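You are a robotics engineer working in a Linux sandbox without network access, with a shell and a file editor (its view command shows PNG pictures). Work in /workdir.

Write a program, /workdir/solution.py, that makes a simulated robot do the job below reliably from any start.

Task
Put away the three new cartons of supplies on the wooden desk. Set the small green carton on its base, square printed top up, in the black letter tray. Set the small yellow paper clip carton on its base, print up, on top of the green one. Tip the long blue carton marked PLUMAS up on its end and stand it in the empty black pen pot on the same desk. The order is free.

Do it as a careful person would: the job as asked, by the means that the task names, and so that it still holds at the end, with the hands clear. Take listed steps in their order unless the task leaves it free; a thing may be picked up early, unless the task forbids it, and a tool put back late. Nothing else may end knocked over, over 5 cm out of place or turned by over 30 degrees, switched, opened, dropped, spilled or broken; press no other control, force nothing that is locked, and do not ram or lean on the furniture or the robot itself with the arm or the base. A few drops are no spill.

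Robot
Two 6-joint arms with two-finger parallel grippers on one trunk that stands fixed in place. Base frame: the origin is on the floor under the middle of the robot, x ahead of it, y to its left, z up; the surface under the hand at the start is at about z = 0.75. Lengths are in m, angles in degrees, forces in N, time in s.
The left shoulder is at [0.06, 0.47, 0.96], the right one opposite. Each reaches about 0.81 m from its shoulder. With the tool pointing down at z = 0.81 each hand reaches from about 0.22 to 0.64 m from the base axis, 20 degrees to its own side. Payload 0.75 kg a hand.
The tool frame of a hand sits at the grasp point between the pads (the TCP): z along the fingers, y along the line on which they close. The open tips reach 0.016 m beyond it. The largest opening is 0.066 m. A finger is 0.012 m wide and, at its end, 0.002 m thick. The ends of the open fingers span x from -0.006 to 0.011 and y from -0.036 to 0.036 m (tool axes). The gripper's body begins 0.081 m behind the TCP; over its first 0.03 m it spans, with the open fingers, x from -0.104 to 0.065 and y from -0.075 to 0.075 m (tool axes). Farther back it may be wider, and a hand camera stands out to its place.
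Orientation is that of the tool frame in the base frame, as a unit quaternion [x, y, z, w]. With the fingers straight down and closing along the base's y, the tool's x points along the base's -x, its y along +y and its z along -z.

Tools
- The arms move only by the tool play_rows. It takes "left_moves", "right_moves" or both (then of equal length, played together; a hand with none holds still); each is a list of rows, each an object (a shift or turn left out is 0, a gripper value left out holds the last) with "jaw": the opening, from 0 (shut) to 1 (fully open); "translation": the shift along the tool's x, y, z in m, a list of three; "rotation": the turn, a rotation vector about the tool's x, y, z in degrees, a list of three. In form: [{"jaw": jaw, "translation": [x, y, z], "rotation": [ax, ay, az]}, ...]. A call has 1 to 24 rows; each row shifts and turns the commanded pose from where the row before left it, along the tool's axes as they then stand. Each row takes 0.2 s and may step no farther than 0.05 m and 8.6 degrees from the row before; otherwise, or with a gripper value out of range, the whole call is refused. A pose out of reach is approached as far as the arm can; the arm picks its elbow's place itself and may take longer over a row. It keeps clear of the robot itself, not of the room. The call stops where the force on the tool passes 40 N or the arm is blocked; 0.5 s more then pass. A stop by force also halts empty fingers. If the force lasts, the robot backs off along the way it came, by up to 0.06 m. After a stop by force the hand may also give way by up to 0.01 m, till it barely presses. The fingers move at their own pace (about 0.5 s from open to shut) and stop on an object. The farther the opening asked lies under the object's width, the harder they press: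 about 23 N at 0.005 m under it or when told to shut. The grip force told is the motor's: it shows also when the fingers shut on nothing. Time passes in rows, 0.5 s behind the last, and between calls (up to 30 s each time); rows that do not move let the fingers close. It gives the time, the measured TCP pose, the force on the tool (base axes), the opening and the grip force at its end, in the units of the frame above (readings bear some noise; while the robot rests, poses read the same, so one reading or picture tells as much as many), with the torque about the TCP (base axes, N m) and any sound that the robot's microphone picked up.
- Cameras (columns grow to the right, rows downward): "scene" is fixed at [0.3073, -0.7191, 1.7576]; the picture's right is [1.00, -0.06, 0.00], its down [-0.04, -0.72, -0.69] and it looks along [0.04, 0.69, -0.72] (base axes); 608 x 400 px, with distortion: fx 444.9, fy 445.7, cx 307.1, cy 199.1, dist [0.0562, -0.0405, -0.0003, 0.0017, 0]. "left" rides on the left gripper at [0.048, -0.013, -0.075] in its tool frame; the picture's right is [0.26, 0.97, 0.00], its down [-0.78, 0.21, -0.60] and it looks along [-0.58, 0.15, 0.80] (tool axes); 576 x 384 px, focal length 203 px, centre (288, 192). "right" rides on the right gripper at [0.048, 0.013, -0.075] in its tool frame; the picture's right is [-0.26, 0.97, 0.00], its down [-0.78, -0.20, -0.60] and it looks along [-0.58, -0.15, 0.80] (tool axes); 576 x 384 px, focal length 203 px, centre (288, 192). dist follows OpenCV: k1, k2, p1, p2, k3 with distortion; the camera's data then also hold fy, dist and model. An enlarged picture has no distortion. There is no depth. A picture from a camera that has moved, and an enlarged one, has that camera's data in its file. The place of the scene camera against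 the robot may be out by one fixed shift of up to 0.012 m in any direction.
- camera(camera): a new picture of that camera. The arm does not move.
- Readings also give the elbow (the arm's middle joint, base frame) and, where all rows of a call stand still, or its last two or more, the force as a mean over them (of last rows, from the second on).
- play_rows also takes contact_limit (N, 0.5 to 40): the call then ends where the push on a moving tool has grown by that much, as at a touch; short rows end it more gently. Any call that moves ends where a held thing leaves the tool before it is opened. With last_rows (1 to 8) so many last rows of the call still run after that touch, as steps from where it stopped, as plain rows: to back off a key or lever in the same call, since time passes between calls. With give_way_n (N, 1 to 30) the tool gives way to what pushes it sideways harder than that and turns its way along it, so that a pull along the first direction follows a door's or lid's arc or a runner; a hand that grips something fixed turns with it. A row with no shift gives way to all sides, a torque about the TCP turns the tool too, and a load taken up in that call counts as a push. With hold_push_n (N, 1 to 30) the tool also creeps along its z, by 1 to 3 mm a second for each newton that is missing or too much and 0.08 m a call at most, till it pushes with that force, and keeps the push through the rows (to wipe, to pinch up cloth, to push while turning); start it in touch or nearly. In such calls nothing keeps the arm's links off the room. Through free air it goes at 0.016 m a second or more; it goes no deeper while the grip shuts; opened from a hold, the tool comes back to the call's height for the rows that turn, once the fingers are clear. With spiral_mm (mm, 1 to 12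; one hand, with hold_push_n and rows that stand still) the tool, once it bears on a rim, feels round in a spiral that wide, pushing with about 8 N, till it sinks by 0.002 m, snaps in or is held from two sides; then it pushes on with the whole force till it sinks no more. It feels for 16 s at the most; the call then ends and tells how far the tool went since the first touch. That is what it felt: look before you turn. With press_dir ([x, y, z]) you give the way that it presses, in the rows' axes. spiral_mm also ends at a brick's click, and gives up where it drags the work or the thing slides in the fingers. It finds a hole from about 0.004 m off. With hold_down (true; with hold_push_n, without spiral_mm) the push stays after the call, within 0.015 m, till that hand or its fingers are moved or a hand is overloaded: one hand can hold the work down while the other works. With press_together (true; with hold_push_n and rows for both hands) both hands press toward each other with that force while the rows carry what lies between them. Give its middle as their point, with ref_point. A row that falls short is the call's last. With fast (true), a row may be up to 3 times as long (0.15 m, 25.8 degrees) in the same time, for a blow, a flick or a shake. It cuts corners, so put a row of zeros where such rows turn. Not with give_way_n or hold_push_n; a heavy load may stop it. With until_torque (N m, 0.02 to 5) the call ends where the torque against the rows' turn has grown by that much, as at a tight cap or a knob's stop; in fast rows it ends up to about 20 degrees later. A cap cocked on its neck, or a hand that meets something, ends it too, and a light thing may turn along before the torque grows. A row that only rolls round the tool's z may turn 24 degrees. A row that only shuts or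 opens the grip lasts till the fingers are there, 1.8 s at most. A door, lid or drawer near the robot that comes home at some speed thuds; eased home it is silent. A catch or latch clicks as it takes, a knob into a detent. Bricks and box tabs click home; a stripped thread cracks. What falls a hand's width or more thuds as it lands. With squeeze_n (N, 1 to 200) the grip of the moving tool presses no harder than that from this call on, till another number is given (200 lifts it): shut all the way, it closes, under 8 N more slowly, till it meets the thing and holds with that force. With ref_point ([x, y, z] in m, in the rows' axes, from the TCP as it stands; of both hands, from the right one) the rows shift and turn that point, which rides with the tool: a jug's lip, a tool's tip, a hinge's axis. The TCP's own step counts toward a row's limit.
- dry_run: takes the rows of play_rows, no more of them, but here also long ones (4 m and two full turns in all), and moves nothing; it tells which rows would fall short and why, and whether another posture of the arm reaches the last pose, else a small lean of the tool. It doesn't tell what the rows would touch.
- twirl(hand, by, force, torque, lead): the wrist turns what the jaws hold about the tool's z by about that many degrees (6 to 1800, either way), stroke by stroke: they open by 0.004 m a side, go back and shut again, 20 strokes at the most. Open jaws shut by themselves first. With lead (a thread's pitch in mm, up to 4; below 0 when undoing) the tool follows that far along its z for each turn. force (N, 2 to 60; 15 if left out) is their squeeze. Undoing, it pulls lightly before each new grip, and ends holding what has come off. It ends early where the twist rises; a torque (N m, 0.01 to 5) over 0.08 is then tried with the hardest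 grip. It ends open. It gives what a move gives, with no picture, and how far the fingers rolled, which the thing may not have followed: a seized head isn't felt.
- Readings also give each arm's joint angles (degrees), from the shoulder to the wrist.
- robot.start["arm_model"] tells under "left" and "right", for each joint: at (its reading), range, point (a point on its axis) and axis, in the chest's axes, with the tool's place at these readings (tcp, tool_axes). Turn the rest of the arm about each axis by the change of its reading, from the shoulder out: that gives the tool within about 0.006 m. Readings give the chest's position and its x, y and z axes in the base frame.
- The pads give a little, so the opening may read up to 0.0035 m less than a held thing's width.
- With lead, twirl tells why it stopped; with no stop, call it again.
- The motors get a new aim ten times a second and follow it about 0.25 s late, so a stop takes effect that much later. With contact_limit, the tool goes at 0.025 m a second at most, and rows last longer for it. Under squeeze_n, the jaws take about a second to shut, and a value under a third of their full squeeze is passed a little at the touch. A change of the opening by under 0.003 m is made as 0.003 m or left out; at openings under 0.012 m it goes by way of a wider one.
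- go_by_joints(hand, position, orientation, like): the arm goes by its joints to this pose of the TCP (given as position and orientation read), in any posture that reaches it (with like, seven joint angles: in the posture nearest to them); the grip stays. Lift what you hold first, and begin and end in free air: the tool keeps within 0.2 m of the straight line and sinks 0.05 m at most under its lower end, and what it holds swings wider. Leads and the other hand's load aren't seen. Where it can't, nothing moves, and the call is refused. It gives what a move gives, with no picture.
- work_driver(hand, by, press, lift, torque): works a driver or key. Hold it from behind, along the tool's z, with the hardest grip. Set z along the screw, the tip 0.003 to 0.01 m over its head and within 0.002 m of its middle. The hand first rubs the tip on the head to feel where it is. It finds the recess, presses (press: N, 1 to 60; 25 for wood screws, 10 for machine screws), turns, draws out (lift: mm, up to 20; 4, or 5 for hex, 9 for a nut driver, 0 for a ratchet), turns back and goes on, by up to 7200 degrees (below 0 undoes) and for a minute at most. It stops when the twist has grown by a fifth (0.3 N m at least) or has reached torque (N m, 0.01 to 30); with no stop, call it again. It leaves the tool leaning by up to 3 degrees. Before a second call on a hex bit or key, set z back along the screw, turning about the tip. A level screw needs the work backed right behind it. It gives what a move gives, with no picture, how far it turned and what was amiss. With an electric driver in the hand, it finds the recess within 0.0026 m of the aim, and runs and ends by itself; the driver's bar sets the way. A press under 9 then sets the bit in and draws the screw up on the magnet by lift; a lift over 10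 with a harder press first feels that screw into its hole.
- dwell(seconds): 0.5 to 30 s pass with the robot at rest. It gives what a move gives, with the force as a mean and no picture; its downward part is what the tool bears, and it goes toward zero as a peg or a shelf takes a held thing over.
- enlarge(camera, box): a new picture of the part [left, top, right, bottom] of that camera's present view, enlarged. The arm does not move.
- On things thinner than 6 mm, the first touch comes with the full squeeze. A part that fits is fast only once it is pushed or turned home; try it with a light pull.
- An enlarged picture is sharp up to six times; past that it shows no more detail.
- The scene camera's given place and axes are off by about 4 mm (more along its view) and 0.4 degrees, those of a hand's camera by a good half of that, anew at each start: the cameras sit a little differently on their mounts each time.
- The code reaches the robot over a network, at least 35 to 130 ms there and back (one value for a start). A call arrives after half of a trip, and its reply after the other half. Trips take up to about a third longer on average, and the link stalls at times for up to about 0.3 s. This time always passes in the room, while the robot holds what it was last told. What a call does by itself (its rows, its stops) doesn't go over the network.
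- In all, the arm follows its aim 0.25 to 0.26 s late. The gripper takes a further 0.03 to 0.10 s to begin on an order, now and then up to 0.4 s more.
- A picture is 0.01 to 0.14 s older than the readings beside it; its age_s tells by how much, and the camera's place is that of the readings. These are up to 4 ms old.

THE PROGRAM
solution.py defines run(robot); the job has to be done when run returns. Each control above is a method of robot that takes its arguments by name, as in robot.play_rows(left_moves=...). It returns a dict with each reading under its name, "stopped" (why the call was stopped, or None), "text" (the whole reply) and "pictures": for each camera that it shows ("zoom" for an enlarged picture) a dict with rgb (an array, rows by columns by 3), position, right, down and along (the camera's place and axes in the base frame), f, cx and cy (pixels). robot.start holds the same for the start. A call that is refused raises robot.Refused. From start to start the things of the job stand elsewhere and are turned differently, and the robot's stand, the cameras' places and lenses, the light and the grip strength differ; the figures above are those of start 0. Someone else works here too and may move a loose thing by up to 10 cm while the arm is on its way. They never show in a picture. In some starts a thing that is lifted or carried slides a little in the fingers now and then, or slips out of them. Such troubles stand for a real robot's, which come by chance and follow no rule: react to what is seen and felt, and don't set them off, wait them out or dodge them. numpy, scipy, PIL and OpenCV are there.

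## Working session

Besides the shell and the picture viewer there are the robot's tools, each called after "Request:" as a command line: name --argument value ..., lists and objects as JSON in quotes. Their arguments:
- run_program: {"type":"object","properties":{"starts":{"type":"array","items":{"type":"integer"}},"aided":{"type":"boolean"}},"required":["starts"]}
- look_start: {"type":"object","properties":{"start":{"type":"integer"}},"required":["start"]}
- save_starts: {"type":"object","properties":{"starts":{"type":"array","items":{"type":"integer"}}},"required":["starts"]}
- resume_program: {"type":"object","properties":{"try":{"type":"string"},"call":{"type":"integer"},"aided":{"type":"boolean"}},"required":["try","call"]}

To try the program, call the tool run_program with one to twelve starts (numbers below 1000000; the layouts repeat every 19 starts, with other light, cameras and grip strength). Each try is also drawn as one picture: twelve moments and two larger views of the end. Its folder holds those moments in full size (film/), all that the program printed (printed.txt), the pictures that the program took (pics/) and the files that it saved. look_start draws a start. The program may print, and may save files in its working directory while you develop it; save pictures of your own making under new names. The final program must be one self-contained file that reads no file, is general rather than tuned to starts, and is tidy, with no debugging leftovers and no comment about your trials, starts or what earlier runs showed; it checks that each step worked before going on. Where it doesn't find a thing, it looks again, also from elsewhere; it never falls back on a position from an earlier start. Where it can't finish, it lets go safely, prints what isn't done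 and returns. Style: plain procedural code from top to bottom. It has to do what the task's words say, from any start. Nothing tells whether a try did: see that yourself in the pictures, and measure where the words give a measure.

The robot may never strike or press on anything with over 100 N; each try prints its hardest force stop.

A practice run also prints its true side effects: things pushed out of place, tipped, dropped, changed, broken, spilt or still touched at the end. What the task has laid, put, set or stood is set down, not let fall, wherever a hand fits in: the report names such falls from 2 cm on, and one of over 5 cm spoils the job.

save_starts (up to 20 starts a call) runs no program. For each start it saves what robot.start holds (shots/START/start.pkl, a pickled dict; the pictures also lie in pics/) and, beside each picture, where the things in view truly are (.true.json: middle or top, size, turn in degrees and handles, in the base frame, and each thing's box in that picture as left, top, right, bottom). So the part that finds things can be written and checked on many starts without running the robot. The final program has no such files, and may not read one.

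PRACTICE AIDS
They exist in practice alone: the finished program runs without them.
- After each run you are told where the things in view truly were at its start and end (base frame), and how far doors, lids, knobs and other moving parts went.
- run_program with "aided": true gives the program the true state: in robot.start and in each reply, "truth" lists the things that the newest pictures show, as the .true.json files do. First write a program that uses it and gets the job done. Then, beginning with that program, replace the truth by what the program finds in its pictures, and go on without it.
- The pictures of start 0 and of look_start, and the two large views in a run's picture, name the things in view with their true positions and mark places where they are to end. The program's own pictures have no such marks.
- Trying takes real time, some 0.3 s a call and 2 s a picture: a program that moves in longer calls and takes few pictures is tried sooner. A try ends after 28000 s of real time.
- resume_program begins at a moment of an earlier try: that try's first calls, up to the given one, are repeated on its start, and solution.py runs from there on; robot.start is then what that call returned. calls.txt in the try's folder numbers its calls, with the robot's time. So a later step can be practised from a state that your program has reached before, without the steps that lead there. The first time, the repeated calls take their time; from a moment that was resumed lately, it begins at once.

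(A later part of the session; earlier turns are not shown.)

```bash
cd /workdir/dev && cat p5_move.py p6_look.py
```

```text
# ---------------------------------------------------------------- moving

def note(hand, reply):
    """Keep a move's readings; a move that was stopped is trouble."""
    known["reading"] = reply
    if reply["stopped"]:
        known["aim"][hand] = read_joints(hand, reply)
        known["aim_unsure"].add(hand)
        raise Trouble(f"the {hand} arm was stopped: {reply['stopped']}")


def load_of(hand):
    """Points on the carton in this hand, in the tool's frame."""
    if hand not in known["held"]:
        return np.zeros((0, 3))
    name, in_tool = known["held"][hand]
    return apply(in_tool, np.vstack([CORNERS, CORNERS * [0.33, 1, 1]]) * SIZE[name])


def nearest_postures(hand, poses):
    """The postures along a run of tool poses, going on from the arm's present one."""
    path = [posture(hand)]
    for both in postures_for(hand, np.array(poses)):
        both = path[-1] + (both - path[-1] + np.pi) % (2 * np.pi) - np.pi
        path.append(both[np.argmin(abs(both - path[-1]).sum(1))])
    if np.isnan(path).any():
        raise Trouble(f"the {hand} arm does not reach that far")
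    return np.array(path[1:])


def aim_for(hand, joints, rising):
    """What to ask of the soft joints so that they come to rest at a posture, by the way that each is moving."""
    up, down = np.array([0.22, -0.15, 0.25, 0.28, 0.28, 0.28]), np.array([-0.22, 0.42, -0.83, -0.28, -0.28, -0.28])
    down[1] -= 1.59 * np.sin(joints[1] + ELBOW_BEND) + 2.38 * np.sin(joints[1] + joints[2])
    lead = np.radians(np.where(rising, up, np.minimum(down, up - 0.4))) + known["lag"][hand][rising * 1, np.arange(6)]
    return joints - known["offsets"][hand] + lead


def follow(robot, hand, path, learn=True):
    """Play rows that take the arm through some postures, and learn by how much each joint misses the last."""
    rising, moved = np.diff(path, axis=0) > 0, np.ptp(path, axis=0) > 0.0007
    rows, aim = [], known["aim"][hand]
    for joints, way in zip(path, np.vstack([rising[:1], rising])):
        last, aim = aim, np.where(moved, aim_for(hand, joints, way), aim)
        distance, angle = apart(*arm_frames(hand, np.array([last, aim]))[2])
        poses = arm_frames(hand, np.linspace(last, aim, int(max(distance / 0.047, angle / 0.14)) + 2))[2]
        rows += [{"translation": change[:3, 3].tolist(),
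                  "rotation": Rotation.from_matrix(change[:3, :3]).as_rotvec(degrees=True).tolist()}
                 for change in np.linalg.inv(poses[:-1]) @ poses[1:]]
    for first in range(0, len(rows), 24):
        note(hand, robot.play_rows(**{hand + "_moves": rows[first:first + 24]}))
    known["aim"][hand] = aim
    if learn:
        miss = np.clip(path[-1] - nearest_postures(hand, [tool_pose(hand)])[0], -0.008, 0.008)
        known["lag"][hand][rising[-1] * 1, np.arange(6)] += 0.7 * miss * moved
        known["lag"][hand] = np.clip(known["lag"][hand], -0.015, 0.015)


def eased(count):
    """Shares of a way from 0 to 1 that start and end slowly."""
    shares = np.linspace(0, 1, count + 1)
    return shares - np.sin(2 * np.pi * shares) / 12 - np.sin(4 * np.pi * shares) / 60


def glide(robot, hand, target, step=0.015, learn=True):
    """Move the tool along a straight line, by a step each row."""
    start = tool_pose(hand)
    rotation, offset = rotation_between(start, target), target[:3, 3] - start[:3, 3]
    count = int(max(np.linalg.norm(offset) / step, np.linalg.norm(rotation) / 0.06)) + 1
    poses = [nudged(start, share * rotation, share * offset) for share in eased(count)]
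    follow(robot, hand, nearest_postures(hand, poses), learn)


def jump(robot, hand, joints):
    """Let the robot find its own way to a posture. After that its aim is known for sure."""
    aim = aim_for(hand, joints, joints > posture(hand))
    pose = arm_frames(hand, aim)[2]
    note(hand, robot.go_by_joints(hand=hand, position=pose[:3, 3].tolist(),
                                  orientation=Rotation.from_matrix(pose[:3, :3]).as_quat().tolist(),
                                  like=np.degrees(np.insert(aim, 2, 0)).tolist()))
    known["aim"][hand] = aim
    known["aim_unsure"].discard(hand)


def swing(robot, hand, start, end):
    """Turn all joints evenly from one posture to another."""
    poses = arm_frames(hand, np.linspace(start, end, 9))[2]
    rows = 8 * np.max([np.divide(apart(*pair), [0.032, 0.1]) for pair in zip(poses, poses[1:])])
    rows = max(rows, abs(end - start).max() / 0.1)
    stops = np.linspace(start, end, int(rows / 19) + 2)
    for first, last in zip(stops, stops[1:]):
        follow(robot, hand, first + eased(int(rows / (len(stops) - 1)) + 3)[:, None] * (last - first))
        if abs(posture(hand) - last).max() > 0.15:
            jump(robot, hand, last)


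def travel(robot, hand, end):
    """Go to a posture by the joints, with a detour where the direct way comes close to something."""
    start, random = posture(hand), np.random.default_rng(0)
    detours = random.normal(size=(300, 6)) * np.linspace(0, 1, 300)[:, None] * np.radians([20, 30, 30, 20, 30, 40])
    vias, shares = (start + end) / 2 + detours, np.linspace(0.08, 1, 12)[:, None, None]
    paths = np.concatenate([start + shares * (vias - start), end + shares * (vias - end)]).reshape(-1, 6)
    costs = (crowding(hand, paths, load=load_of(hand)) + strain(paths)).reshape(24, -1)
    best = np.argmin(costs.mean(0) + costs.max(0) + 6 * np.linalg.norm(detours, axis=1) + detours.any(1))
    stops = [start, vias[best], end] if best else [start, end]
    for first, last in zip(stops, stops[1:]):
        swing(robot, hand, first, last)


def travel_to_best(robot, hand, passes, costs=0, handled=None):
    """Go to the first pose of whichever run of tool poses costs least."""
    own, postures = best_postures(hand, np.array(passes), handled, np.zeros((0, 3)) if handled else load_of(hand))
    best = np.argmin(own + costs)
    if own[best] > TOO_COSTLY:
        raise Trouble(f"the {hand} arm has no room to go there")
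    travel(robot, hand, postures[best])


def go_to_lookout(robot, hand, heading, tilt):
    bearing = pointing_down(np.radians(heading * SIDE[hand]), np.radians(tilt))
    place = SHOULDER[hand] + turn(2, np.radians(heading * SIDE[hand]))[:3, :3] @ [0.22, 0, 0.18]
    travel_to_best(robot, hand, [[shift(place) @ bearing]])
    if hand in known["aim_unsure"]:
        jump(robot, hand, posture(hand))


def set_jaw(robot, hand, jaw):
    note(hand, robot.play_rows(**{hand + "_moves": [{"jaw": jaw}, {}]}, squeeze_n=SQUEEZE))


def lower_till_touch(robot, hand, target, depth):
    """Go down past a pose in small steps till the tool stays behind. False if it meets nothing within a depth."""
    behind = []
    for below in np.arange(-0.004, depth, 0.003):
        glide(robot, hand, lifted(target, -below), step=0.005, learn=False)
        behind.append(tool_pose(hand)[2, 3] - target[2, 3] + below)
        if behind[-1] > min(min(behind) + 0.0022, 0.005):
            return True
    return False


# ---------------------------------------------------------------- looking

def surface_at(point):
    return FLOOR if "tray" in known["poses"] and outside_tray(point) < 0 else DESK


def spot(robot, view, name):
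    """Look closely at each likely place of a carton or the pot in a fresh view. Gives its pose or None."""
    for point in (pot_spots(view) if name == "pot" else colour_spots(view, name))[:3]:
        if name == "pot":
            pose = fit_pot(take_close_up(robot, view["camera"], point + [0, 0, POT_HEIGHT], 0.08), point, 0.02)
        else:
            close_up = take_close_up(robot, view["camera"], point, SIZE[name][0] / 2 + 0.05)
            pose = search_carton(close_up, name, point, surface_at(point))
        if pose is not None:
            return pose
    return None


def look_around(robot, names):
    """Look from one lookout after another till these things are found; the first time, map the room as well."""
    poses, first_time, views = known["poses"], not known["views"], []
    for count, (heading, tilt) in enumerate(LOOKOUTS, 1):
        if all(name in poses for name in names) and known["views"]:
            break
        for hand in SIDE:
            go_to_lookout(robot, hand, heading, tilt)
        views += [take_view(robot, camera) for camera in ("scene", "left", "right")]
        for name, view in itertools.product(names, views[-3:]):
            if name not in poses and name != "tray" and (pose := spot(robot, view, name)) is not None:
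                poses[name] = pose
        if count == 3 and first_time:
            for hand in SIDE:
                calibrate_mount(hand, [view for view in views if view["camera"] == hand])
        if count >= 3:
            known["views"] = views + [view_from(camera, picture, robot.start) for camera, picture in known["lens"].items()]
            if "tray" not in poses and (pose := search_tray([placed(view) for view in views])) is not None:
                poses["tray"] = pose
            map_room()


def look_at(robot, hand, points, bearings, distance, costs=0):
    """Bring the tool, in one of some bearings, to where its camera sees points past the fingers and their load."""
    view = past_load(view_from(hand, known["lens"][hand]))
    clear = cv2.erode(view["open"], disc(18), borderValue=0)
    spots = np.mgrid[-0.24:0.05:0.03, -0.15:0.16:0.03, 0.02:0.28:0.03].reshape(3, -1).T
    poses = (shift(points.mean(0)) @ np.array(bearings)[:, None] @ shift(-spots)).reshape(-1, 4, 4)
    in_tool = (points - poses[:, None, :3, 3]) @ poses[:, :3, :3]
    seen = sample(clear, project(dict(view, eye=known["mount"][hand]), in_tool)).mean(1)
    eyes = poses @ known["mount"][hand]
    sight = points.mean(0) - eyes[:, :3, 3]
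    away = np.linalg.norm(sight, axis=1)
    costs = (np.repeat(np.broadcast_to(costs, len(bearings)), len(spots)) + 40 * (1 - seen)
             + ((away - distance) / 0.04) ** 2 + 40 * short_of(-sight[:, 2] / away, 0.85)
             + 8 * (1 - (sight * eyes[:, :3, 2]).sum(1) / away) + 20 * short_of(poses[:, 2, 3] - DESK - 0.08, 0.05))
    chosen = np.argsort(costs)[:600]
    travel_to_best(robot, hand, poses[chosen, None], costs[chosen])


def sight_carton(robot, hand, name, calibrate=False):
    """Measure a carton that the hand's camera is facing. Gives how far it lies from where it was thought to be."""
    view, before = past_pot(past_load(take_view(robot, hand))), known["poses"].pop(name)
    pose = refind_carton(view, name, before)
    if pose is None:
        pose = spot(robot, view, name)
    if pose is None:
        pose, calibrate = spot(robot, past_load(take_view(robot, "scene")), name), False
        if pose is None:
            raise Trouble(f"the {name} carton is not where it was")
        known["poses"][name] = pose
        return np.inf
    if calibrate:
        in_tool = np.linalg.inv(tool_pose(hand)) @ pose
        known["sightings"][hand].append((name, known["reading"], in_tool))
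        known["views"].append(view)
        calibrate_joints(hand)
        pose = tool_pose(hand) @ in_tool
    known["poses"][name] = pose
    distance, angle = apart(before, pose)
    return distance + 0.05 * angle


def look_at_carton(robot, hand, name, side=0, tilt=0):
    """Turn the hand's camera on a carton, as nearly from a given side and tilt, in degrees, as there is room for."""
    pose = known["poses"][name]
    choices = np.array(list(itertools.product((-50, -25, 0, 25, 50), (-30, -15, 0, 15, 30))))
    bearings = pointing_down(heading_from(hand, pose[:3, 3]) + np.radians(side + choices[:, 0]),
                             np.radians(tilt + choices[:, 1]))
    look_at(robot, hand, apply(pose, CORNERS * SIZE[name]), bearings, 0.21, ((choices / [20, 12]) ** 2).sum(1))


def study(robot, hand, name):
    """Calibrate an arm by looking at a carton from three sides."""
    for side, tilt in ((0, 20), (45, -5), (-45, -5)):
        look_at_carton(robot, hand, name, side, tilt)
        sight_carton(robot, hand, name, calibrate=True)
    if name == "green":
        from_afar, from_hand = (fit_tray([placed(view) for view in known["views"] if view["camera"] == camera],
                                         known["poses"]["tray"], 0.045)[0] for camera in ("scene", hand))
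        known["scene_shift"] += (from_hand - from_afar)[:3, 3]
        known["poses"]["tray"] = from_hand
    map_room()


def holds(hand, name, in_tool):
    """Whether the fingers stand as far apart as the carton between them is wide."""
    return -0.007 < known["reading"][hand + "_width"] - SIZE[name][np.argmax(abs(in_tool[1, :3]))] < 0.004


def sight_load(robot, hand):
    """Measure how the carton sits in the fingers. Gives the view and how far the carton has slid."""
    name, before = known["held"][hand]
    if not holds(hand, name, before):
        raise Trouble(f"the {name} carton is not in the fingers")
    view, tool = take_view(robot, hand), tool_pose(hand)
    pose = best_fit(view, name, [tool @ before])
    if pose is None:
        swung = tool @ shift(PAD) @ turn(1, np.radians([0, -12, 12, -25, 25, -45, 45, -70, 70])) @ shift(-PAD) @ before
        pose = best_fit(view, name, [lifted(guess, -drop) for guess in swung for drop in (0, 0.007, 0.015)])
    if pose is None:
        raise Trouble(f"the {name} carton cannot be made out in the fingers")
    known["held"][hand] = name, np.linalg.inv(tool) @ pose
    distance, angle = apart(tool @ before, pose)
    return past_load(view), distance + 0.07 * angle


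def sight_destination(robot, hand, name):
    """With a carton in the hand, measure the green carton or the pot from beside where the hand will come down."""
    place = known["poses"][DESTINATION[name]]
    bearing = frame(plan_set_down(hand, name, goals_for(name))[:3, :3])
    leans = np.array([0, -15, 15, -30, 30, -45, 45])
    bearings, costs = bearing @ turn(1, np.radians(leans)), (leans / 15) ** 2
    if name == "yellow":
        look_at(robot, hand, apply(place, face_grid("green", FACES[0], 0.015).reshape(-1, 3)), bearings, 0.19, costs)
        return sight_carton(robot, hand, "green")
    rim = apply(place, turn(2, np.arange(16) * np.pi / 8)[:, :3, :3] @ [POT_RADIUS, 0, POT_HEIGHT])
    look_at(robot, hand, rim, bearings, 0.22, costs)
    view = past_load(take_close_up(robot, hand, rim.mean(0), 0.1))
    pose = fit_pot(view, known["poses"].pop("pot")[:3, 3], 0.045)
    if pose is not None:
        known["poses"]["pot"] = pose
        return apart(place, pose)[0]
    for camera in (hand, "scene"):
        if (pose := spot(robot, past_load(take_view(robot, camera)), "pot")) is not None:
            known["poses"]["pot"] = pose
            return np.inf
    raise Trouble("the pen pot is not where it was")
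```

```bash
cd /workdir/dev && cat p7_plan.py p8_job.py
```

```text
# ---------------------------------------------------------------- planning

def levelled(name):
    """A carton's pose, set level if it is nearly so."""
    pose = known["poses"][name]
    flat = frame(resting(name, pose)[:3, :3], pose[:3, 3])
    return flat if apart(pose, flat)[1] < 0.07 else pose


def grasps_for(name):
    """Poses of the tool in the carton's frame from which it can be taken as it lies, and a cost for each."""
    pose, grasps, costs = known["poses"][name], [], []
    axis = np.argmax(abs(pose[2, :3]))
    down = -np.sign(pose[2, axis]) * np.eye(3)[axis]
    for across in np.vstack([np.eye(3), -np.eye(3)]):
        if across[axis] or abs(across) @ SIZE[name] > OPENING - 0.005:
            continue
        for along, tilt, lean in itertools.product((-0.042, 0, 0.042) if name == "blue" else (0,), range(-56, 57, 8),
                                                   (0,) if name == "green" else (0, -10, 10)):
            grasp = (frame(np.column_stack([np.cross(across, down), across, down]), [along, 0, 0] - down * abs(lean) / 3000)
                     @ turn(0, np.radians(lean)) @ turn(1, np.radians(tilt)) @ shift(-PAD))
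            eye = (grasp @ known["mount"]["right"])[:3, 3] + down * SIZE[name] / 2 - [along, 0, 0]
            grasps.append(grasp)
            costs.append(12 * short_of(-eye @ down / np.linalg.norm(eye), 0.6) + abs(lean))
    return np.array(grasps), np.array(costs)


def goals_for(name):
    """Poses in which a carton is put away, and a cost for each."""
    place, angles = known["poses"][DESTINATION[name]], np.radians(np.arange(0, 360, 15))
    if name == "green":
        spots = np.mgrid[-0.05:0.06:0.025, -0.08:0.09:0.04, 0:1].reshape(3, -1).T
        goals = lifted(place, FLOOR - DESK + SIZE[name][2] / 2) @ shift(spots)[:, None] @ turn(2, angles)
        return goals.reshape(-1, 4, 4), np.repeat(((spots / [0.03, 0.05, 1]) ** 2).sum(1), len(angles))
    if name == "yellow":
        goals = lifted(levelled("green"), (SIZE["green"][2] + SIZE[name][2]) / 2) @ turn(2, angles)
        return goals, 3 * abs(np.sin(2 * angles))
    on_end = turn(2, angles)[:, None] @ turn(1, np.radians([90, -90]))
    return (lifted(place, FLOOR - DESK + SIZE[name][0] / 2) @ on_end).reshape(-1, 4, 4), np.zeros(2 * len(angles))


def spare_goals(name, pose):
    """Poses on bare desk from which a carton is easily taken again, and a cost for each."""
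    cells = desk_cells(CELL, DESK)[::3, ::3]
    room = np.min([known["bare"][::3, ::3]] + [distance_to(other, cells) for other in known["poses"] if other != name], 0)
    place = known["poses"].get(DESTINATION[name], pose)[:3, 3]
    shoulder = min(SHOULDER.values(), key=lambda shoulder: np.linalg.norm(shoulder - place))
    costs = (200 * short_of(room, SIZE[name][0] / 2 + 0.03) + 5 * np.linalg.norm(cells - pose[:3, 3], axis=2)
             + 25 * abs(np.linalg.norm((cells - shoulder)[..., :2], axis=2) - 0.42)).ravel()
    chosen, yaws = np.argsort(costs)[:6], turn(2, np.radians(np.arange(0, 360, 30)))
    # A carton that cannot be turned print up in one go gets there by way of standing on its end.
    stances = [(np.eye(4), 0), (frame(resting(name, pose)[:3, :3]), 60)]
    if name != "blue":
        stances += [(turn(1, np.pi / 2), 20), (turn(1, -np.pi / 2), 20)]
    goals = [shift(cells.reshape(-1, 3)[chosen])[:, None] @ yaws @ resting(name, stance, 0) for stance, _ in stances]
    return np.reshape(goals, (-1, 4, 4)), np.repeat([costs[chosen] + extra for _, extra in stances], len(yaws))


def way_down(name, goals, grasp):
    """For each pose of a carton, the tool's poses at carrying height over it and down at it."""
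    heights = np.maximum(CARRY_HEIGHT - goals[:, 2, 3] + abs(goals[:, 2, :3]) @ SIZE[name] / 2, 0.04)
    return np.stack([shift(np.outer(heights, [0, 0, 1])) @ goals @ grasp, goals @ grasp], 1)


def way_in(hand, name, grasp):
    """The tool's poses in front of a carton, lifted with it, and at it."""
    above, at = way_down(name, levelled(name)[None], grasp)[0]
    return [at @ shift([0, 0, -0.085]), shift((SHOULDER[hand] - at[:3, 3]) * [0.035, 0.035, 0]) @ above, at]


def plan_move(name, goals, goal_costs):
    """The cheapest hand and grasp to bring a carton to one of some poses, after their cost."""
    grasps, grasp_costs = grasps_for(name)
    best = (np.inf, None, None)
    for hand in SIDE:
        pick_costs, postures = best_postures(hand, np.array([way_in(hand, name, grasp) for grasp in grasps]), name)
        for i in np.argsort(pick_costs + grasp_costs):
            if pick_costs[i] + grasp_costs[i] > min(best[0], TOO_COSTLY):
                break
            costs, ends = best_postures(hand, way_down(name, goals, grasps[i]), name)
            cost = pick_costs[i] + grasp_costs[i] + np.nanmin(
                np.r_[costs + goal_costs + 0.4 * abs(ends - postures[i]).sum(1), np.inf])
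            if cost < best[0]:
                best = (cost, hand, grasps[i])
    return best


def plan_pick_up(name):
    """The hand and grasp for a carton, and whether they take it all the way or only to a better place on the desk."""
    cost, hand, grasp = plan_move(name, *goals_for(name))
    if cost > TOO_COSTLY / 2 and (cost > TOO_COSTLY or name not in known["shifted"]):
        spare_cost, spare_hand, spare_grasp = plan_move(name, *spare_goals(name, known["poses"][name]))
        if spare_cost < min(cost - 30, 1.5 * TOO_COSTLY):
            return spare_hand, spare_grasp, False
    if cost > 1.5 * TOO_COSTLY:
        raise Trouble(f"neither hand can move the {name} carton safely")
    return hand, grasp, True


def plan_set_down(hand, name, choices):
    """The tool's pose that puts the carton in the hand into the best of some poses."""
    passes = way_down(name, choices[0], np.linalg.inv(known["held"][hand][1]))
    costs, postures = best_postures(hand, passes, name)
    best = np.argmin(costs + choices[1] + 0.8 * np.nan_to_num(abs(postures - posture(hand))).sum(1))
    if costs[best] > TOO_COSTLY:
        raise Trouble(f"the {name} carton cannot be set down there as it is held")
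    return passes[best, 1]


# ---------------------------------------------------------------- the job

def close_in(robot, hand, name, grasp):
    """Bring the open fingers down beside a carton, looking at each step. False if it has been moved meanwhile."""
    upright = abs((levelled(name) @ grasp)[2, 2])
    entry = (abs(levelled(name)[2, :3]) @ SIZE[name] / 2 + 0.008) / upright
    clearance = (OPENING - abs(grasp[:3, 1]) @ SIZE[name]) / 2
    back = entry + 0.016
    for _ in range(10):
        glide(robot, hand, levelled(name) @ grasp @ shift([0, 0, -back]), step=0.01)
        if sight_carton(robot, hand, name) > 0.015:
            glide(robot, hand, tool_pose(hand) @ shift([0, 0, back - 0.085]))
            return False
        miss = np.linalg.inv(levelled(name) @ grasp) @ tool_pose(hand)
        if abs(miss[1, 3]) > clearance - 0.0015 and back > 0:
            back = back - 0.004 if back > entry + 0.005 else entry + 0.016
        elif back > 0:
            back = entry - 0.006 if back > entry else 0
        elif np.linalg.norm(miss[:3, 3]) < 0.006:
            return True
    raise Trouble(f"the fingers do not get round the {name} carton")


def pick_up(robot, name):
    """Take a carton and lift it. Gives the hand, and whether the grasp suits the carton's destination."""
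    for _ in range(6):
        hand, grasp, direct = plan_pick_up(name)
        if len(known["sightings"][hand]) < 3:
            study(robot, hand, name)
            continue
        travel_to_best(robot, hand, [way_in(hand, name, grasp)], handled=name)
        if sight_carton(robot, hand, name, calibrate=True) < 0.03 and close_in(robot, hand, name, grasp):
            above = way_in(hand, name, grasp)[1]
            known["held"][hand] = name, np.linalg.inv(tool_pose(hand)) @ known["poses"].pop(name)
            set_jaw(robot, hand, 0)
            sight_load(robot, hand)
            glide(robot, hand, above)
            sight_load(robot, hand)
            return hand, direct
    raise Trouble(f"the {name} carton does not stay where it is seen")


def carry_over(robot, hand, name, choices):
    """Carry the carton to above the best of some poses. Gives that pose, and the view from there."""
    for _ in range(3):
        in_tool = known["held"][hand][1]
        goal = plan_set_down(hand, name, choices) @ in_tool
        travel_to_best(robot, hand, way_down(name, goal[None], np.linalg.inv(in_tool)), handled=name)
        view, slid = sight_load(robot, hand)
        if slid < 0.008:
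            return goal, view
    raise Trouble(f"the {name} carton keeps sliding in the fingers")


def carry_to_destination(robot, hand, name):
    """Carry the carton to above its destination as that now stands. Gives the pose in which to set it down."""
    for _ in range(5):
        if name != "green" and sight_destination(robot, hand, name) > 0.04:
            continue
        goal, view = carry_over(robot, hand, name, goals_for(name))
        if name != "green":
            return goal
        before = known["poses"]["tray"]
        known["poses"]["tray"] = fit_tray([view, past_load(take_view(robot, "scene"))], before, 0.12)[0]
        if apart(before, known["poses"]["tray"])[0] < 0.015:
            return goal
    raise Trouble(f"the place for the {name} carton does not stay where it is seen")


def release(robot, hand):
    """Open the fingers and draw them back and up."""
    set_jaw(robot, hand, 1)
    if hand in known["held"]:
        name, in_tool = known["held"].pop(hand)
        known["poses"][name] = tool_pose(hand) @ in_tool
    if tool_pose(hand)[2, 3] < CARRY_HEIGHT + 0.05:
        glide(robot, hand, lifted(tool_pose(hand) @ shift([0, 0, -0.06]), 0.045), step=0.012)


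def set_down(robot, hand, name, goal):
    """Lower the carton into a pose till it bears, let go and measure where it stands."""
    for height in (POT_HEIGHT + 0.004, POT_HEIGHT - 0.016, 0.02) if name == "blue" else (0.02,):
        target = lifted(goal, height) @ np.linalg.inv(known["held"][hand][1])
        glide(robot, hand, target, step=0.01)
        if tool_pose(hand)[2, 3] > target[2, 3] + 0.006:
            raise Trouble(f"the {name} carton has met something on its way down")
        if name != "blue" or height > 0.05:
            sight_load(robot, hand)
    if not lower_till_touch(robot, hand, goal @ np.linalg.inv(known["held"][hand][1]), 0.016):
        raise Trouble(f"nothing bears the {name} carton")
    release(robot, hand)
    sight_carton(robot, hand, name)


def is_put_away(name):
    """Whether a carton, as last seen, stands as the task asks."""
    if name not in known["poses"] or DESTINATION[name] not in known["poses"]:
        return False
    pose, place = known["poses"][name], known["poses"][DESTINATION[name]]
    aside, above = np.linalg.norm((pose - place)[:2, 3]), pose[2, 3] - FLOOR
    if name == "green":
        return pose[2, 2] > 0.99 and outside_tray(pose[:3, 3]) < -0.03 and abs(above - SIZE[name][2] / 2) < 0.012
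    if name == "yellow":
        return pose[2, 2] > 0.99 and aside < 0.014 and abs(above - SIZE["green"][2] - SIZE[name][2] / 2) < 0.012
    return abs(pose[2, 0]) > 0.93 and aside < 0.03 and abs(above - SIZE[name][0] / 2) < 0.015


def put_away(robot, name):
    """One go at putting a carton away. False if it has only been brought to where it is easier to take."""
    look_around(robot, [name, DESTINATION[name]])
    for thing in (name, DESTINATION[name]):
        if thing not in known["poses"]:
            raise Trouble(f"no camera finds the {thing} one")
    hand, direct = pick_up(robot, name)
    if not direct:
        known["shifted"].add(name)
        set_aside(robot, hand)
        return False
    set_down(robot, hand, name, carry_to_destination(robot, hand, name))
    if not is_put_away(name):
        raise Trouble(f"the {name} carton does not stand as it should")
    return True


def set_aside(robot, hand):
    """Set the carton in the hand down on bare desk."""
    name, in_tool = known["held"][hand]
    goal = carry_over(robot, hand, name, spare_goals(name, tool_pose(hand) @ in_tool))[0]
    set_down(robot, hand, name, goal)


def free_hands(robot):
    """Set down whatever is still held and bring both hands, open, up out of the way."""
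    for hand in SIDE:
        try:
            if hand in known["held"] and not holds(hand, *known["held"][hand]):
                del known["held"][hand]
            if hand in known["held"]:
                name, in_tool = known["held"][hand]
                glide(robot, hand, way_down(name, (tool_pose(hand) @ in_tool)[None], np.linalg.inv(in_tool))[0, 0])
                set_aside(robot, hand)
            elif tool_pose(hand)[2, 3] < CARRY_HEIGHT - 0.02 or known["reading"][hand + "_width"] < OPENING - 0.003:
                release(robot, hand)
            if tool_pose(hand)[2, 3] < SHOULDER[hand][2] + 0.11:
                go_to_lookout(robot, hand, *LOOKOUTS[2])
        except (Trouble, robot.Refused) as trouble:
            print(f"Freeing the {hand} hand: {trouble}.")


def begin(robot):
    start, chest = robot.start, np.array(robot.start["chest axes"]).T
    known.update(reading=start, lens=start["pictures"], poses={}, held={}, views=[], shifted=set(), aim_unsure=set(SIDE),
                 stand=frame(chest, start["chest position"] - chest @ [0, 0, SHOULDER["left"][2]]),
                 room=np.ones(GRID_SHAPE), scene_shift=np.zeros(3), mount={}, offsets={}, lag={}, aim={}, sightings={})
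    for hand in SIDE:
        known["mount"][hand] = np.linalg.inv(read_pose(hand, start)) @ eye_of(start["pictures"][hand])
        known["offsets"][hand], known["lag"][hand] = np.zeros(6), np.zeros((2, 6))
        known["aim"][hand], known["sightings"][hand] = read_joints(hand, start), []


def run(robot):
    begin(robot)
    look_around(robot, [*SIZE, "tray", "pot"])
    done = set()
    for name in SIZE:
        for _ in range(2):
            if name in done or (name == "yellow" and "green" not in done):
                break
            try:
                if put_away(robot, name):
                    done.add(name)
            except (Trouble, robot.Refused) as trouble:
                print(f"Trouble: {trouble}.")
                free_hands(robot)
        if name != "green":
            free_hands(robot)
    for name in SIZE:
        if name not in done:
            print(f"Not done: the {name} carton is not put away.")
```

```bash
cd /workdir/dev && cat build.py wrap.py ed.py tr.sh off.py common.py; ls
```

```text
import pickle,sys,numpy as np,cv2,glob
TEX=pickle.load(open('/workdir/dev/prints.pkl','rb'))
SZ={'green':(60,60,40),'yellow':(70,48,26),'blue':(155,55,24)}; RAMP='.,:-=+*%#@'
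def art(t,w,h):
    a=cv2.resize(t,(round(w/2),round(h/2)),interpolation=cv2.INTER_AREA); return [''.join(RAMP[v] for v in r) for r in np.clip(np.round(a*9),0,9).astype(int)]
out='# How light the prints are in red light, in cells of about 2 mm: the top, a long side and a short side.\nSHADES = "%s"\nPRINT_ART = {\n'%RAMP
for n,(l,w,h) in SZ.items():
    parts=[art(TEX[n][0],l,w),art(TEX[n][1],l,h),art(TEX[n][2],w,h)]
    out+='    "%s": """\n'%n+'\n\n'.join('\n'.join('        '+r for r in p) for p in parts)+'""",\n'
out+='''}
PRINTS = {name: [np.array([[SHADES.index(mark) / 9 for mark in row] for row in face.split()], np.float32)
                 for face in art.split("\\n\\n")] for name, art in PRINT_ART.items()}'''
src=''.join(open(f).read() for f in sorted(glob.glob('/workdir/dev/p[0-9]_*.py'))).replace('#PRINTS#',out).rstrip()+'\n'
open('/workdir/dev/sol.py','w').write(src)
if len(sys.argv)>1:
    if sys.argv[1]!='final': src+=''.join(open('/workdir/dev/'+f).read() for f in sys.argv[1:])
    open('/workdir/solution.py','w').write(src)


# ======================= development wrapper (not part of the final program)
import pickle as _pickle, time as _time, traceback as _tb
_NAME={'green':'eyelet box','yellow':'paper clip box','blue':'pen box','tray':'letter tray','pot':'pen pot'}
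_LOG=[]; _TR={}; _OUT=[]
def _say(*a): _OUT.append(f"[{len(_LOG)-1} {known['reading']['t']:.0f}s] "+' '.join(str(x) for x in a))
def _r(a,k=1,d=1): return np.round(np.asarray(a,float)*k,d).tolist()
def _strip(r):
    r=dict(r); r['pictures']={k:dict(p,rgb=cv2.imencode('.png',p['rgb'],[cv2.IMWRITE_PNG_COMPRESSION,1])[1]) for k,p in (r.get('pictures') or {}).items()}; return r
class _Rec:
    def __init__(s,robot):
        s.r=robot; s.start=robot.start; s.Refused=robot.Refused; _LOG.append(('start',{},_strip(robot.start)))
        for t in robot.start.get('truth') or []: _TR[t['name']]=t
    def __getattr__(s,n):
        def f(**k):
            try: r=getattr(s.r,n)(**k)
            except s.Refused as e: _LOG.append((n,k,str(e))); _say('REFUSED',n,e); raise
            _LOG.append((n,k,_strip(r)))
            for t in r.get('truth') or []: _TR[t['name']]=t
            if r.get('stopped'): _say('STOP',n,r['stopped'])
            return r
        return f
def _err(n,pose):
    t=_TR.get(_NAME[n])
    if t is None or pose is None: return ''
    return f"err {_r(pose[:3,3]-t['centre'],1000,0)} yaw {(np.degrees(np.arctan2(pose[1,0],pose[0,0]))-t['yaw']+180)%360-180:.1f}"
def _hook(name,after):
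    f=globals()[name]
    def g(*a,**k):
        t0=_time.process_time()
        try: r=f(*a,**k)
        except Trouble as e: _say(name,'TROUBLE',e); raise
        try: m=after(r,*a,**k)
        except Exception as e: m='hook '+repr(e)
        dt=_time.process_time()-t0
        if m is not None: _say(name,m,f'({dt:.1f}s)' if dt>1 else '')
        return r
    globals()[name]=g
def _tilt(T): return round(float(np.degrees(np.arccos(np.clip(abs(T[2,:3]).max(),-1,1)))),1)
_LK=[0]
def _fc(r,*a,**k): _LK[0]=round(float(r[1]),2)
_hook('fit_carton',_fc)
_hook('spot',lambda r,robot,view,n:f"{view['camera']} {n} {'-' if r is None else _r(r[:3,3],1,3)} {_err(n,r)} lk {_LK[0]}")
_hook('search_tray',lambda r,v:f"{None if r is None else _r(r[:3,3],1,3)} {_err('tray',r)}")
_hook('fit_tray',lambda r,v,near,reach:f"{r[1]:.2f} moved {apart(near,r[0])[0]*1000:.0f} {_err('tray',r[0])}" if reach>.05 else None)
_hook('sight_carton',lambda r,robot,h,n,calibrate=False:f"{h} {n} moved {r*1000:.1f} lk {_LK[0]} tilt {_tilt(known['poses'][n])} z {known['poses'][n][2,3]:.4f} {_err(n,known['poses'][n])}"+(f" off {_r(np.degrees(known['offsets'][h]))}" if calibrate else ''))
_hook('sight_load',lambda r,robot,h:f"slid {r[1]*1000:.1f} lk {_LK[0]} w {known['reading'][h+'_width']*1000:.1f} F {known['reading'][h+'_grip_force']} pad {_r(apply(np.linalg.inv(known['held'][h][1]),PAD),1000)} tilt {_tilt(tool_pose(h)@known['held'][h][1])} {_err(known['held'][h][0],tool_pose(h)@known['held'][h][1])}")
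_hook('sight_destination',lambda r,robot,h,n:f"moved {r*1000:.1f} {_err(DESTINATION[n],known['poses'][DESTINATION[n]])}")
_hook('glide',lambda r,robot,h,T,**k:f"miss(tool) {_r((np.linalg.inv(T)@tool_pose(h))[:3,3],1000)} dz {(tool_pose(h)-T)[2,3]*1000:.1f} ang {np.degrees(apart(T,tool_pose(h))[1]):.1f} F {_r(known['reading'][h+'_contact_force'],1,0)}")
_hook('travel',lambda r,robot,h,q:f"{h} {_r(np.degrees(q),1,0)} miss {_r(np.degrees(posture(h)-q))} at {_r(tool_pose(h)[:3,3],1,2)}")
_hook('plan_move',lambda r,n,*a:f"{n} cost {r[0]:.1f} {r[1]} "+('' if r[2] is None else f"z {_r(r[2][:3,2],1,2)} x {_r(r[2][:3,0],1,2)}"))
_hook('lower_till_touch',lambda r,robot,h,T,d:f"{r} at {(tool_pose(h)-T)[2,3]*1000:.1f}")
_hook('map_room',lambda r:'')
_hook('put_away',lambda r,robot,n:f'{n} {r}')
_run=run
def run(robot,save=True):
    try: _run(_Rec(robot))
    except Exception: print(_tb.format_exc()[-700:]); _OUT.append(_tb.format_exc())
    if save:
        _pickle.dump(_LOG,open('log.pkl','wb')); open('trace.txt','w').write('\n'.join(_OUT)+'\n')
import re
def sub(f,a,b):
    s=open(f).read(); assert s.count(a)==1,(f,a,s.count(a)); open(f,'w').write(s.replace(a,b))
def fn(f,name,new):
    "replace a whole top-level function"
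    s=open(f).read(); m=re.search(r'^def '+name+r'\(.*?(?=^def |^# ---|\Z)',s,re.S|re.M); assert m,name
    tail='\n\n' if m.end()==len(s) else '\n\n\n'
    open(f,'w').write(s[:m.start()]+(new.strip('\n')+tail if new.strip() else '')+s[m.end():])
#!/bin/bash
# brief trace of runs
for d in /workdir/runs/$1; do echo "== $d"; python3 - $d <<'PY'
import sys,re
for l in open(sys.argv[1]+'/trace.txt'):
    l=l.rstrip(); k=False
    if re.search('TROUBLE|STOP|REFUSED|plan_move|search_tray|fit_tray|sight_destination|Error|File',l): k=True
    if 'put_away TROUBLE' in l: k=False
    m=re.search(r'sight_carton.* moved (\S+) lk (\S+)',l)
    if m and (float(m[1])>(45 if 'off' in l else 6) or float(m[2])<.88): k=True
    m=re.search(r'slid (\S+) lk (\S+)',l)
    if m and (float(m[1])>5 or float(m[2])<.88): k=True
    m=re.search(r'travel.* miss (\[.*?\])',l)
    if m and max(map(abs,eval(m[1])))>1.3: k=True
    m=re.search(r'glide miss\(tool\) (\[.*?\])',l)
    if m and max(map(abs,eval(m[1])))>6.5: k=True
    if re.search(r'spot \w+ \w+ - ',l): k=True
    if k: print(l[:140].replace('.0,',',').replace('.0]',']').replace(', ',','))
PY
done
import common as C, sol as S, numpy as np, cv2, pickle, glob, json, time, types
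from sol import *
NAME={'green':'eyelet box','yellow':'paper clip box','blue':'pen box','tray':'letter tray','pot':'pen pot'}
np.set_printoptions(precision=3,suppress=True,linewidth=170)
def init(st): begin(types.SimpleNamespace(start=st))
def mk(p,cam,reading):
    v=placed(dict(p,camera=cam,reading=reading)); v['open']=unblocked(v); return v
def tpose(t):
    T=shift(t['centre'])@turn(2,np.radians(t['yaw']))
    if t['name'] in ('letter tray','pen pot'): T[2,3]=DESK
    return T
def drawbox(im,v,T,size,col=(255,0,0)):
    uv=project(v,apply(T,CORNERS*size))
    for i in range(8):
        for j in range(i):
            if abs(CORNERS[i]-CORNERS[j]).sum()==1: cv2.line(im,np.round(uv[i]).astype(int).tolist(),np.round(uv[j]).astype(int).tolist(),col,1)
def drawpot(im,v,c,col=(255,0,0)):
    a=np.linspace(0,6.283,40)
    for z in (0,POT_HEIGHT): cv2.polylines(im,[np.round(project(v,np.c_[c[0]+.04*np.cos(a),c[1]+.04*np.sin(a),0*a+DESK+z])).astype(np.int32)],True,col,1)
def load(run):
    L=pickle.load(open(glob.glob(f'/workdir/runs/{run}/log.pkl')[-1],'rb'))
    for n,k,r in L:
        if isinstance(r,dict):
            for p in r['pictures'].values(): p['rgb']=cv2.imdecode(p['rgb'],1)
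    return L
class Done(BaseException): pass
class Fake:
    class Refused(Exception): pass
    def __init__(s,L,upto=10**9): s.L=L; s.i=0; s.start=L[0][2]; s.upto=upto
    def __getattr__(s,n):
        def f(**k):
            s.i+=1
            if s.i>=min(len(s.L),s.upto+1): raise Done()
            m,kk,r=s.L[s.i]
            if m!=n: print('diverged at',s.i,m,n); raise Done()
            if isinstance(r,str): raise s.Refused(r)
            return r
        return f
def replay(L,upto):
    try: S.run(Fake(L,upto))
    except Done: pass
def views(L):
    "all pictures of a log as (index, kind, view)"
    rd=L[0][2]; out=[]
    for i,(n,k,r) in enumerate(L):
        if isinstance(r,str) or i==0: continue
        if n in('camera','enlarge'): out.append((i,n,dict(list(r['pictures'].values())[0],camera=k['camera'],reading=rd,truth={t['name']:t for t in r.get('truth') or []})))
        else: rd=r
    return out
def full(v): v=placed(v); v['open']=unblocked(v); return v
def roompic():
    solid=known['room']<0; top=np.where(solid.any(2),solid.shape[2]-np.argmax(solid[...,::-1],2),0)
    ims=[]
    for k in (2,10,18,26,34):
        im=np.dstack([solid[...,k]*255,(known['bare']>0)*120,0*top]).astype(np.uint8)
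        for n,p in list(known['poses'].items())+[(h,shift(SHOULDER[h])) for h in SIDE]:
            c=np.round((p[:2,3]-GRID_START[:2])/CELL).astype(int); cv2.circle(im,(int(c[1]),int(c[0])),2,(0,200,255),-1)
        ims.append(cv2.resize(im[::-1,::-1],None,fx=2,fy=2,interpolation=0))
    return ims
import re
def calib(run,L,upto=10**9):
    "restore calibration from the log without replaying"
    init(L[0][2]); V=views(L)
    for h in SIDE: calibrate_mount(h,[full(v) for i,n,v in V if n=='camera' and v['camera']==h][:3])
    for l in open(glob.glob(f'/workdir/runs/{run}/trace.txt')[-1]):
        m=re.match(r'\[(\d+) .* sight_carton (\w+) .* off (\[.*?\])',l)
        if m and int(m[1])<=upto: known['offsets'][m[2]]=np.radians(eval(m[3])); known['sightings'][m[2]].append(int(m[1]))
    T={t['name']:t for t in L[0][2].get('truth') or []}
    for i,n,v in V: T={**T,**v['truth']}; v['truth']=T
    return V
import json,pickle,numpy as np,cv2
from scipy.spatial.transform import Rotation as Rot
def start(s): return pickle.load(open(f'/workdir/shots/{s}/start.pkl','rb'))
def truth(s):
    T={}
    for c in ['scene','left','right']:
        for t in json.load(open(f'/workdir/shots/{s}/pics/000_{c}.true.json'))['things']:
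            T.setdefault(t['name'],t)
    return T
def project(p,X):
    d=np.asarray(X,float)-p['position']
    z=d@p['along']; x=d@p['right']/z; y=d@p['down']/z
    if p.get('dist') is not None:
        k1,k2,p1,p2,k3=p['dist']; r2=np.minimum(x*x+y*y,1.5); g=1+k1*r2+k2*r2*r2+k3*r2**3
        x,y=x*g+2*p1*x*y+p2*(r2+2*x*x), y*g+p1*(r2+2*y*y)+2*p2*x*y
    return np.stack([p['f']*x+p['cx'],p.get('fy',p['f'])*y+p['cy']],-1)
def ray(p,uv):
    K=np.array([[p['f'],0,p['cx']],[0,p.get('fy',p['f']),p['cy']],[0,0,1]])
    n=cv2.undistortPoints(np.array(uv,float).reshape(-1,1,2),K,p.get('dist')).reshape(-1,2)
    return n[:,:1]*p['right']+n[:,1:]*p['down']+p['along']
def room(s):
    n=truth(s)['notepad']; return Rot.from_euler('z',n['yaw'],degrees=True).as_matrix(),np.array(n['centre'][:2]+[0])
def save(n,rgb): cv2.imwrite(n,np.ascontiguousarray(rgb[...,::-1]))
def tile(ims,n):
    h=max(i.shape[0] for i in ims); w=max(i.shape[1] for i in ims)
    o=np.zeros((h*((len(ims)+n-1)//n),w*n,3),np.uint8)
    for k,i in enumerate(ims):
        if i.ndim==2: i=np.dstack([i]*3)
        o[k//n*h:k//n*h+i.shape[0],k%n*w:k%n*w+i.shape[1]]=i
    return o
a1.py
a2.py
a3.py
a4.py
a5.py
a6.py
a7.py
a8.py
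boot.pkl
build.py
cand.pkl
common.py
ed.py
fing.pkl
kin.py
off.py
p0_head.py
p1_geo.py
p2_pic.py
p3_find.py
p4_room.py
p5_move.py
p6_look.py
p7_plan.py
p8_job.py
prints.pkl
probe2.py
probe3.py
probe4.py
probe5.py
rows.pkl
sol.py
t1.py
t2.py
t3.py
t4.py
t5.py
t6.py
t7.py
t8.py
t9.py
tr.sh
vis0.py
wrap.py
```

```bash
cd /workdir/dev && cat a8.py probe5.py t8.py t9.py t2.py t3.py t4.py t6.py; ls /workdir/runs /workdir/shots
```

```text
from off import *
import os
cand={}
for d in sorted(glob.glob('../runs/0*/trace.txt')):
    run=d.split('/')[2]; L=load(run); V=calib(run,L)
    for i,n,v in V:
        if v['camera']=='scene' or not known['sightings'][v['camera']]: continue
        v=full(v)
        for name in SIZE:
            t=v['truth'].get(NAME[name])
            if t is None or t['tilt']>3: continue
            P=tpose(t); u=project(v,P[:3,3])
            if np.linalg.norm(P[:3,3]-v['eye'][:3,3])>.26 or abs(u-[288,192]).max()>180: continue
            P=refind_carton(v,name,P)
            if P is None: continue
            if t['tilt']==0: P=frame(resting(name,P)[:3,:3],P[:3,3])
            for f in FACES[:5]:
                g=apply(P,face_grid(name,f,.002)); uv=project(v,g)
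                if (v['eye'][:3,3]-g.mean((0,1)))@P[:3,:3]@f[0]<=0 or sample(v['open'],uv).min()<1: continue
                res=min(np.linalg.norm(np.diff(uv,axis=a),axis=2).min() for a in (0,1))/2
                if res<.35: continue
                im=cv2.remap(v['rgb'],project(v,apply(P,face_grid(name,f,.00025,20))).astype(np.float32),None,cv2.INTER_CUBIC)
                cand.setdefault((name,f[3]),[]).append((res,run,i,im))
for k in cand: cand[k]=sorted(cand[k],key=lambda e:-e[0])[:12]; print(k,[(round(e[0],1),e[1][4:],e[2]) for e in cand[k][:4]])
pickle.dump(cand,open('cand.pkl','wb'))
rows=[np.hstack([e[3] for e in cand[k][:2 if k[0]=='blue' and k[1]<2 else 4]]) for k in sorted(cand)]
C.save('../m.png',np.vstack([np.pad(r,((0,0),(0,1320-r.shape[1]),(0,0))) for r in rows]))


def run(robot):
    global SQUEEZE
    begin(robot); look_around(robot, [*SIZE, "tray", "pot"]); out=[]
    for name,hand,sq in (("green","right",200),("yellow","right",18),("blue","left",200)):
        other="left" if hand=="right" else "right"
        if not known["sightings"][hand]: study(robot,hand,name)
        else: look_at_carton(robot,hand,name); sight_carton(robot,hand,name)
        P=levelled(name)
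        for kind in (0,1,2):
            if name=="green" and kind==2: continue
            c=[]
            for f in FACES:
                if f[3]!=kind: continue
                for el in (0.6,0.9):
                    d=-P[:3,:3]@f[0]-[0,0,el]; d/=np.linalg.norm(d); r=P[:3,:3]@f[1]
                    for roll in np.radians(np.arange(0,360,20)):
                        c.append([frame(np.c_[r,np.cross(d,r),d],apply(P,f[0]*SIZE[name]/2)-d*.2)@turn(2,roll)@turn(0,-0.4)@np.linalg.inv(known["mount"][hand])])
            travel_to_best(robot,hand,c); out.append((name,kind,P,take_close_up(robot,hand,P[:3,3],SIZE[name][0]*.6+.015)))
        SQUEEZE=sq
        pick_up(robot,name); print(name,known["reading"][hand+"_grip_force"],known["reading"][hand+"_width"])
        G=np.linalg.inv(known["held"][hand][1]); s=SIDE[hand]
        travel_to_best(robot,hand,[[shift([.33,.16*s,1.05])@turn(0,-s*np.pi/2)@turn(2,a)@G] for a in np.arange(0,6.2,.3)])
        Q=tool_pose(hand)@known["held"][hand][1]; d=Q[:3,2]; r=Q[:3,0]
        travel_to_best(robot,other,[[frame(np.c_[r,np.cross(d,r),d],Q[:3,3]-d*.24)@turn(2,roll)@turn(0,-0.4)@np.linalg.inv(known["mount"][other])] for roll in np.arange(0,6.2,.3)])
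        out.append((name,3,Q,take_close_up(robot,other,Q[:3,3],SIZE[name][0]*.6+.04)))
        go_to_lookout(robot,other,*LOOKOUTS[2])
        _pickle.dump([(a,b,c,{k:v[k] for k in ('rgb','eye','f','cx','cy','open','camera')}) for a,b,c,v in out],open('faces.pkl','wb'))
        set_down(robot,hand,name,carry_to_destination(robot,hand,name)); free_hands(robot)
from off import *
import sys
for run in sys.argv[1:]:
    L=load(run); V={i:v for i,n,v in calib(run,L)}; print(run)
    for l in open(f'/workdir/runs/{run}/trace.txt'):
        m=re.match(r'\[(\d+) (\d+)s\] sight_load slid (\S+) lk (\S+) w (\S+) F (\S+) pad (\[.*?\]) tilt (\S+) err (\[.*?\])',l)
        if m:
            w=float(m[5]); n='green' if w>57 else 'blue' if w>51 else 'yellow'; v=V[int(m[1])]; t=v['truth'][NAME[n]]; h=v['camera']
            T=true_pose(h,v['reading'],known['offsets'][h]); o=f"{m[1]} {n[0]} slid {m[3]} lk {m[4]} pad {m[7]} tilt {m[8]} true {t['tilt']}"
            if n=='blue' or float(m[3])>3: print(o.replace(', ',','))
from off import *
run='008_start4'; L=load(run); V={i:v for i,n,v in calib(run,L)}
v=full(V[103]); P=tpose(v['truth']['pen box']); P[:3,3]+=[.01,.009,0]; P=refind_carton(v,'blue',P); G=np.linalg.inv(v['eye'])@P
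ims=[]
for i in (103,110):
    v=full(V[i]); P=v['eye']@G
    for steps in ((0.006,),(0.004,),(0.0025,),(0.0015,),(0.0015,),(0.001,),(0.001,)):
        P,lk=fit_carton(v,'blue',P,steps); print(i,steps,np.degrees(np.arcsin(P[2,:3])),round(lk,3))
    g=face_grid('blue',FACES[0],.00025); a=sample(v['rgb'][...,0]*v['open'],project(v,apply(P,g))); b=print_of('blue',FACES[0],a.shape)*255
    ims+=[a.astype(np.uint8),np.clip(np.dstack([a,b,b]),0,255).astype(np.uint8)]
C.save('../m.png',C.tile(ims,2))
from off import *
for s in range(19):
    st=C.start(s); init(st); tr=C.truth(s); st=dict(st); known['reading']=st
    for h in SIDE:
        q=postures_for(h,shift(SHOULDER[h]+[.22,0,.14])@pointing_down(0,.52))[0]; st[h+'_joint angles']=np.degrees(np.insert(q,2,0))
    known['poses']={n:tpose(tr[NAME[n]]) for n in NAME}; o=f'{s:2d} '; t0=time.time()
    for n in SIZE:
        c,h,g=plan_move(n,*goals_for(n))
        if h is None: o+=f'{n} none '; continue
        known['held']={h:(n,np.linalg.inv(g))}; P=known['poses'][n]@g
        try: T=plan_set_down(h,n,goals_for(n))
        except Trouble: o+=f'{n} {c:.0f} trouble'; continue
        known['poses'][n]=T@np.linalg.inv(g)
        o+=f"| {n[0]} {h[0]} {c:5.1f} tilt {np.degrees(np.arcsin(P[2,0])):3.0f}->{np.degrees(np.arctan2(T[2,0],-T[2,2])):3.0f} "
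        if n=='blue': o+=str(np.round(np.degrees(best_postures(h,P[None,None],n)[1][0])))+str(np.round(np.degrees(best_postures(h,T[None,None],n)[1][0])))
    print(o,round(time.time()-t0,1))
from off import *
L=load('007_start2'); replay(L,134)
ims=roompic()
for v in known['views'][3:]:
    w,d=wood_and_dark(v); im=v['rgb'].copy(); im[d]=im[d]//2+np.array([0,0,127],np.uint8); im[w]=im[w]//2+np.array([0,127,0],np.uint8); im[v['open']==0,0]=200
    ims.append(cv2.resize(im,(368,250)))
C.save('../m.png',C.tile(ims,4))
for i in (52,53):
    print(L[i][1], L[i][2] if isinstance(L[i][2],str) else L[i][2]['text'][:300])
print(L[50][2]['right_joint angles'])
for i in (83,86,154,156):
    h='right' if i<100 else 'left'
    print(i,np.round(L[i][1].get('like',[0]),1),L[i][2][h+'_joint angles'],L[i][1].get('position'),L[i][2][h+'_position'])
from off import *
import sys
L=load(sys.argv[1]); ims=[]
for i in map(int,sys.argv[2:]):
    im=cv2.resize(list(L[i][2]['pictures'].values())[0]['rgb'],(480,320),interpolation=cv2.INTER_AREA); cv2.putText(im,str(i),(5,20),0,.7,(255,0,0),2); ims.append(im)
C.save('../m.png',C.tile(ims,min(3,len(ims))))
from off import *
ims=[]
for run in ('007_start2','008_start1','008_start4','008_start13'):
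    L=load(run); V=calib(run,L)
    for i,n,v in V:
        if n=='enlarge' and v['camera']=='left' and i>60:
            v=full(v); t=np.array(v['truth']['pen pot']['centre']); p=fit_pot(v,t,.045); im=v['rgb'].copy()
            if p is not None:
                for u in project(v,p[:3,3]+RIM): cv2.circle(im,np.round(u).astype(int).tolist(),2,(255,0,0),-1)
            print(run,i,None if p is None else (p[:2,3]-t[:2])*1000, v['eye'][:3,3]-t); ims.append(cv2.resize(im,(432,288),interpolation=cv2.INTER_AREA))
C.save('../m.png',C.tile(ims[:9],3))
/workdir/runs:
002_start0
003_start0
003_start1
003_start8
003_start9
004_start10
004_start12
004_start13
004_start16
004_start2
004_start3
004_start4
004_start5
004_start6
004_start7
005_start14
005_start17
005_start6
006_start14
007_start2
008_start1
008_start13
008_start4
008_start8
009_start2

/workdir/shots:
0
1
10
11
12
13
14
15
16
17
18
2
3
4
5
6
7
8
9
```

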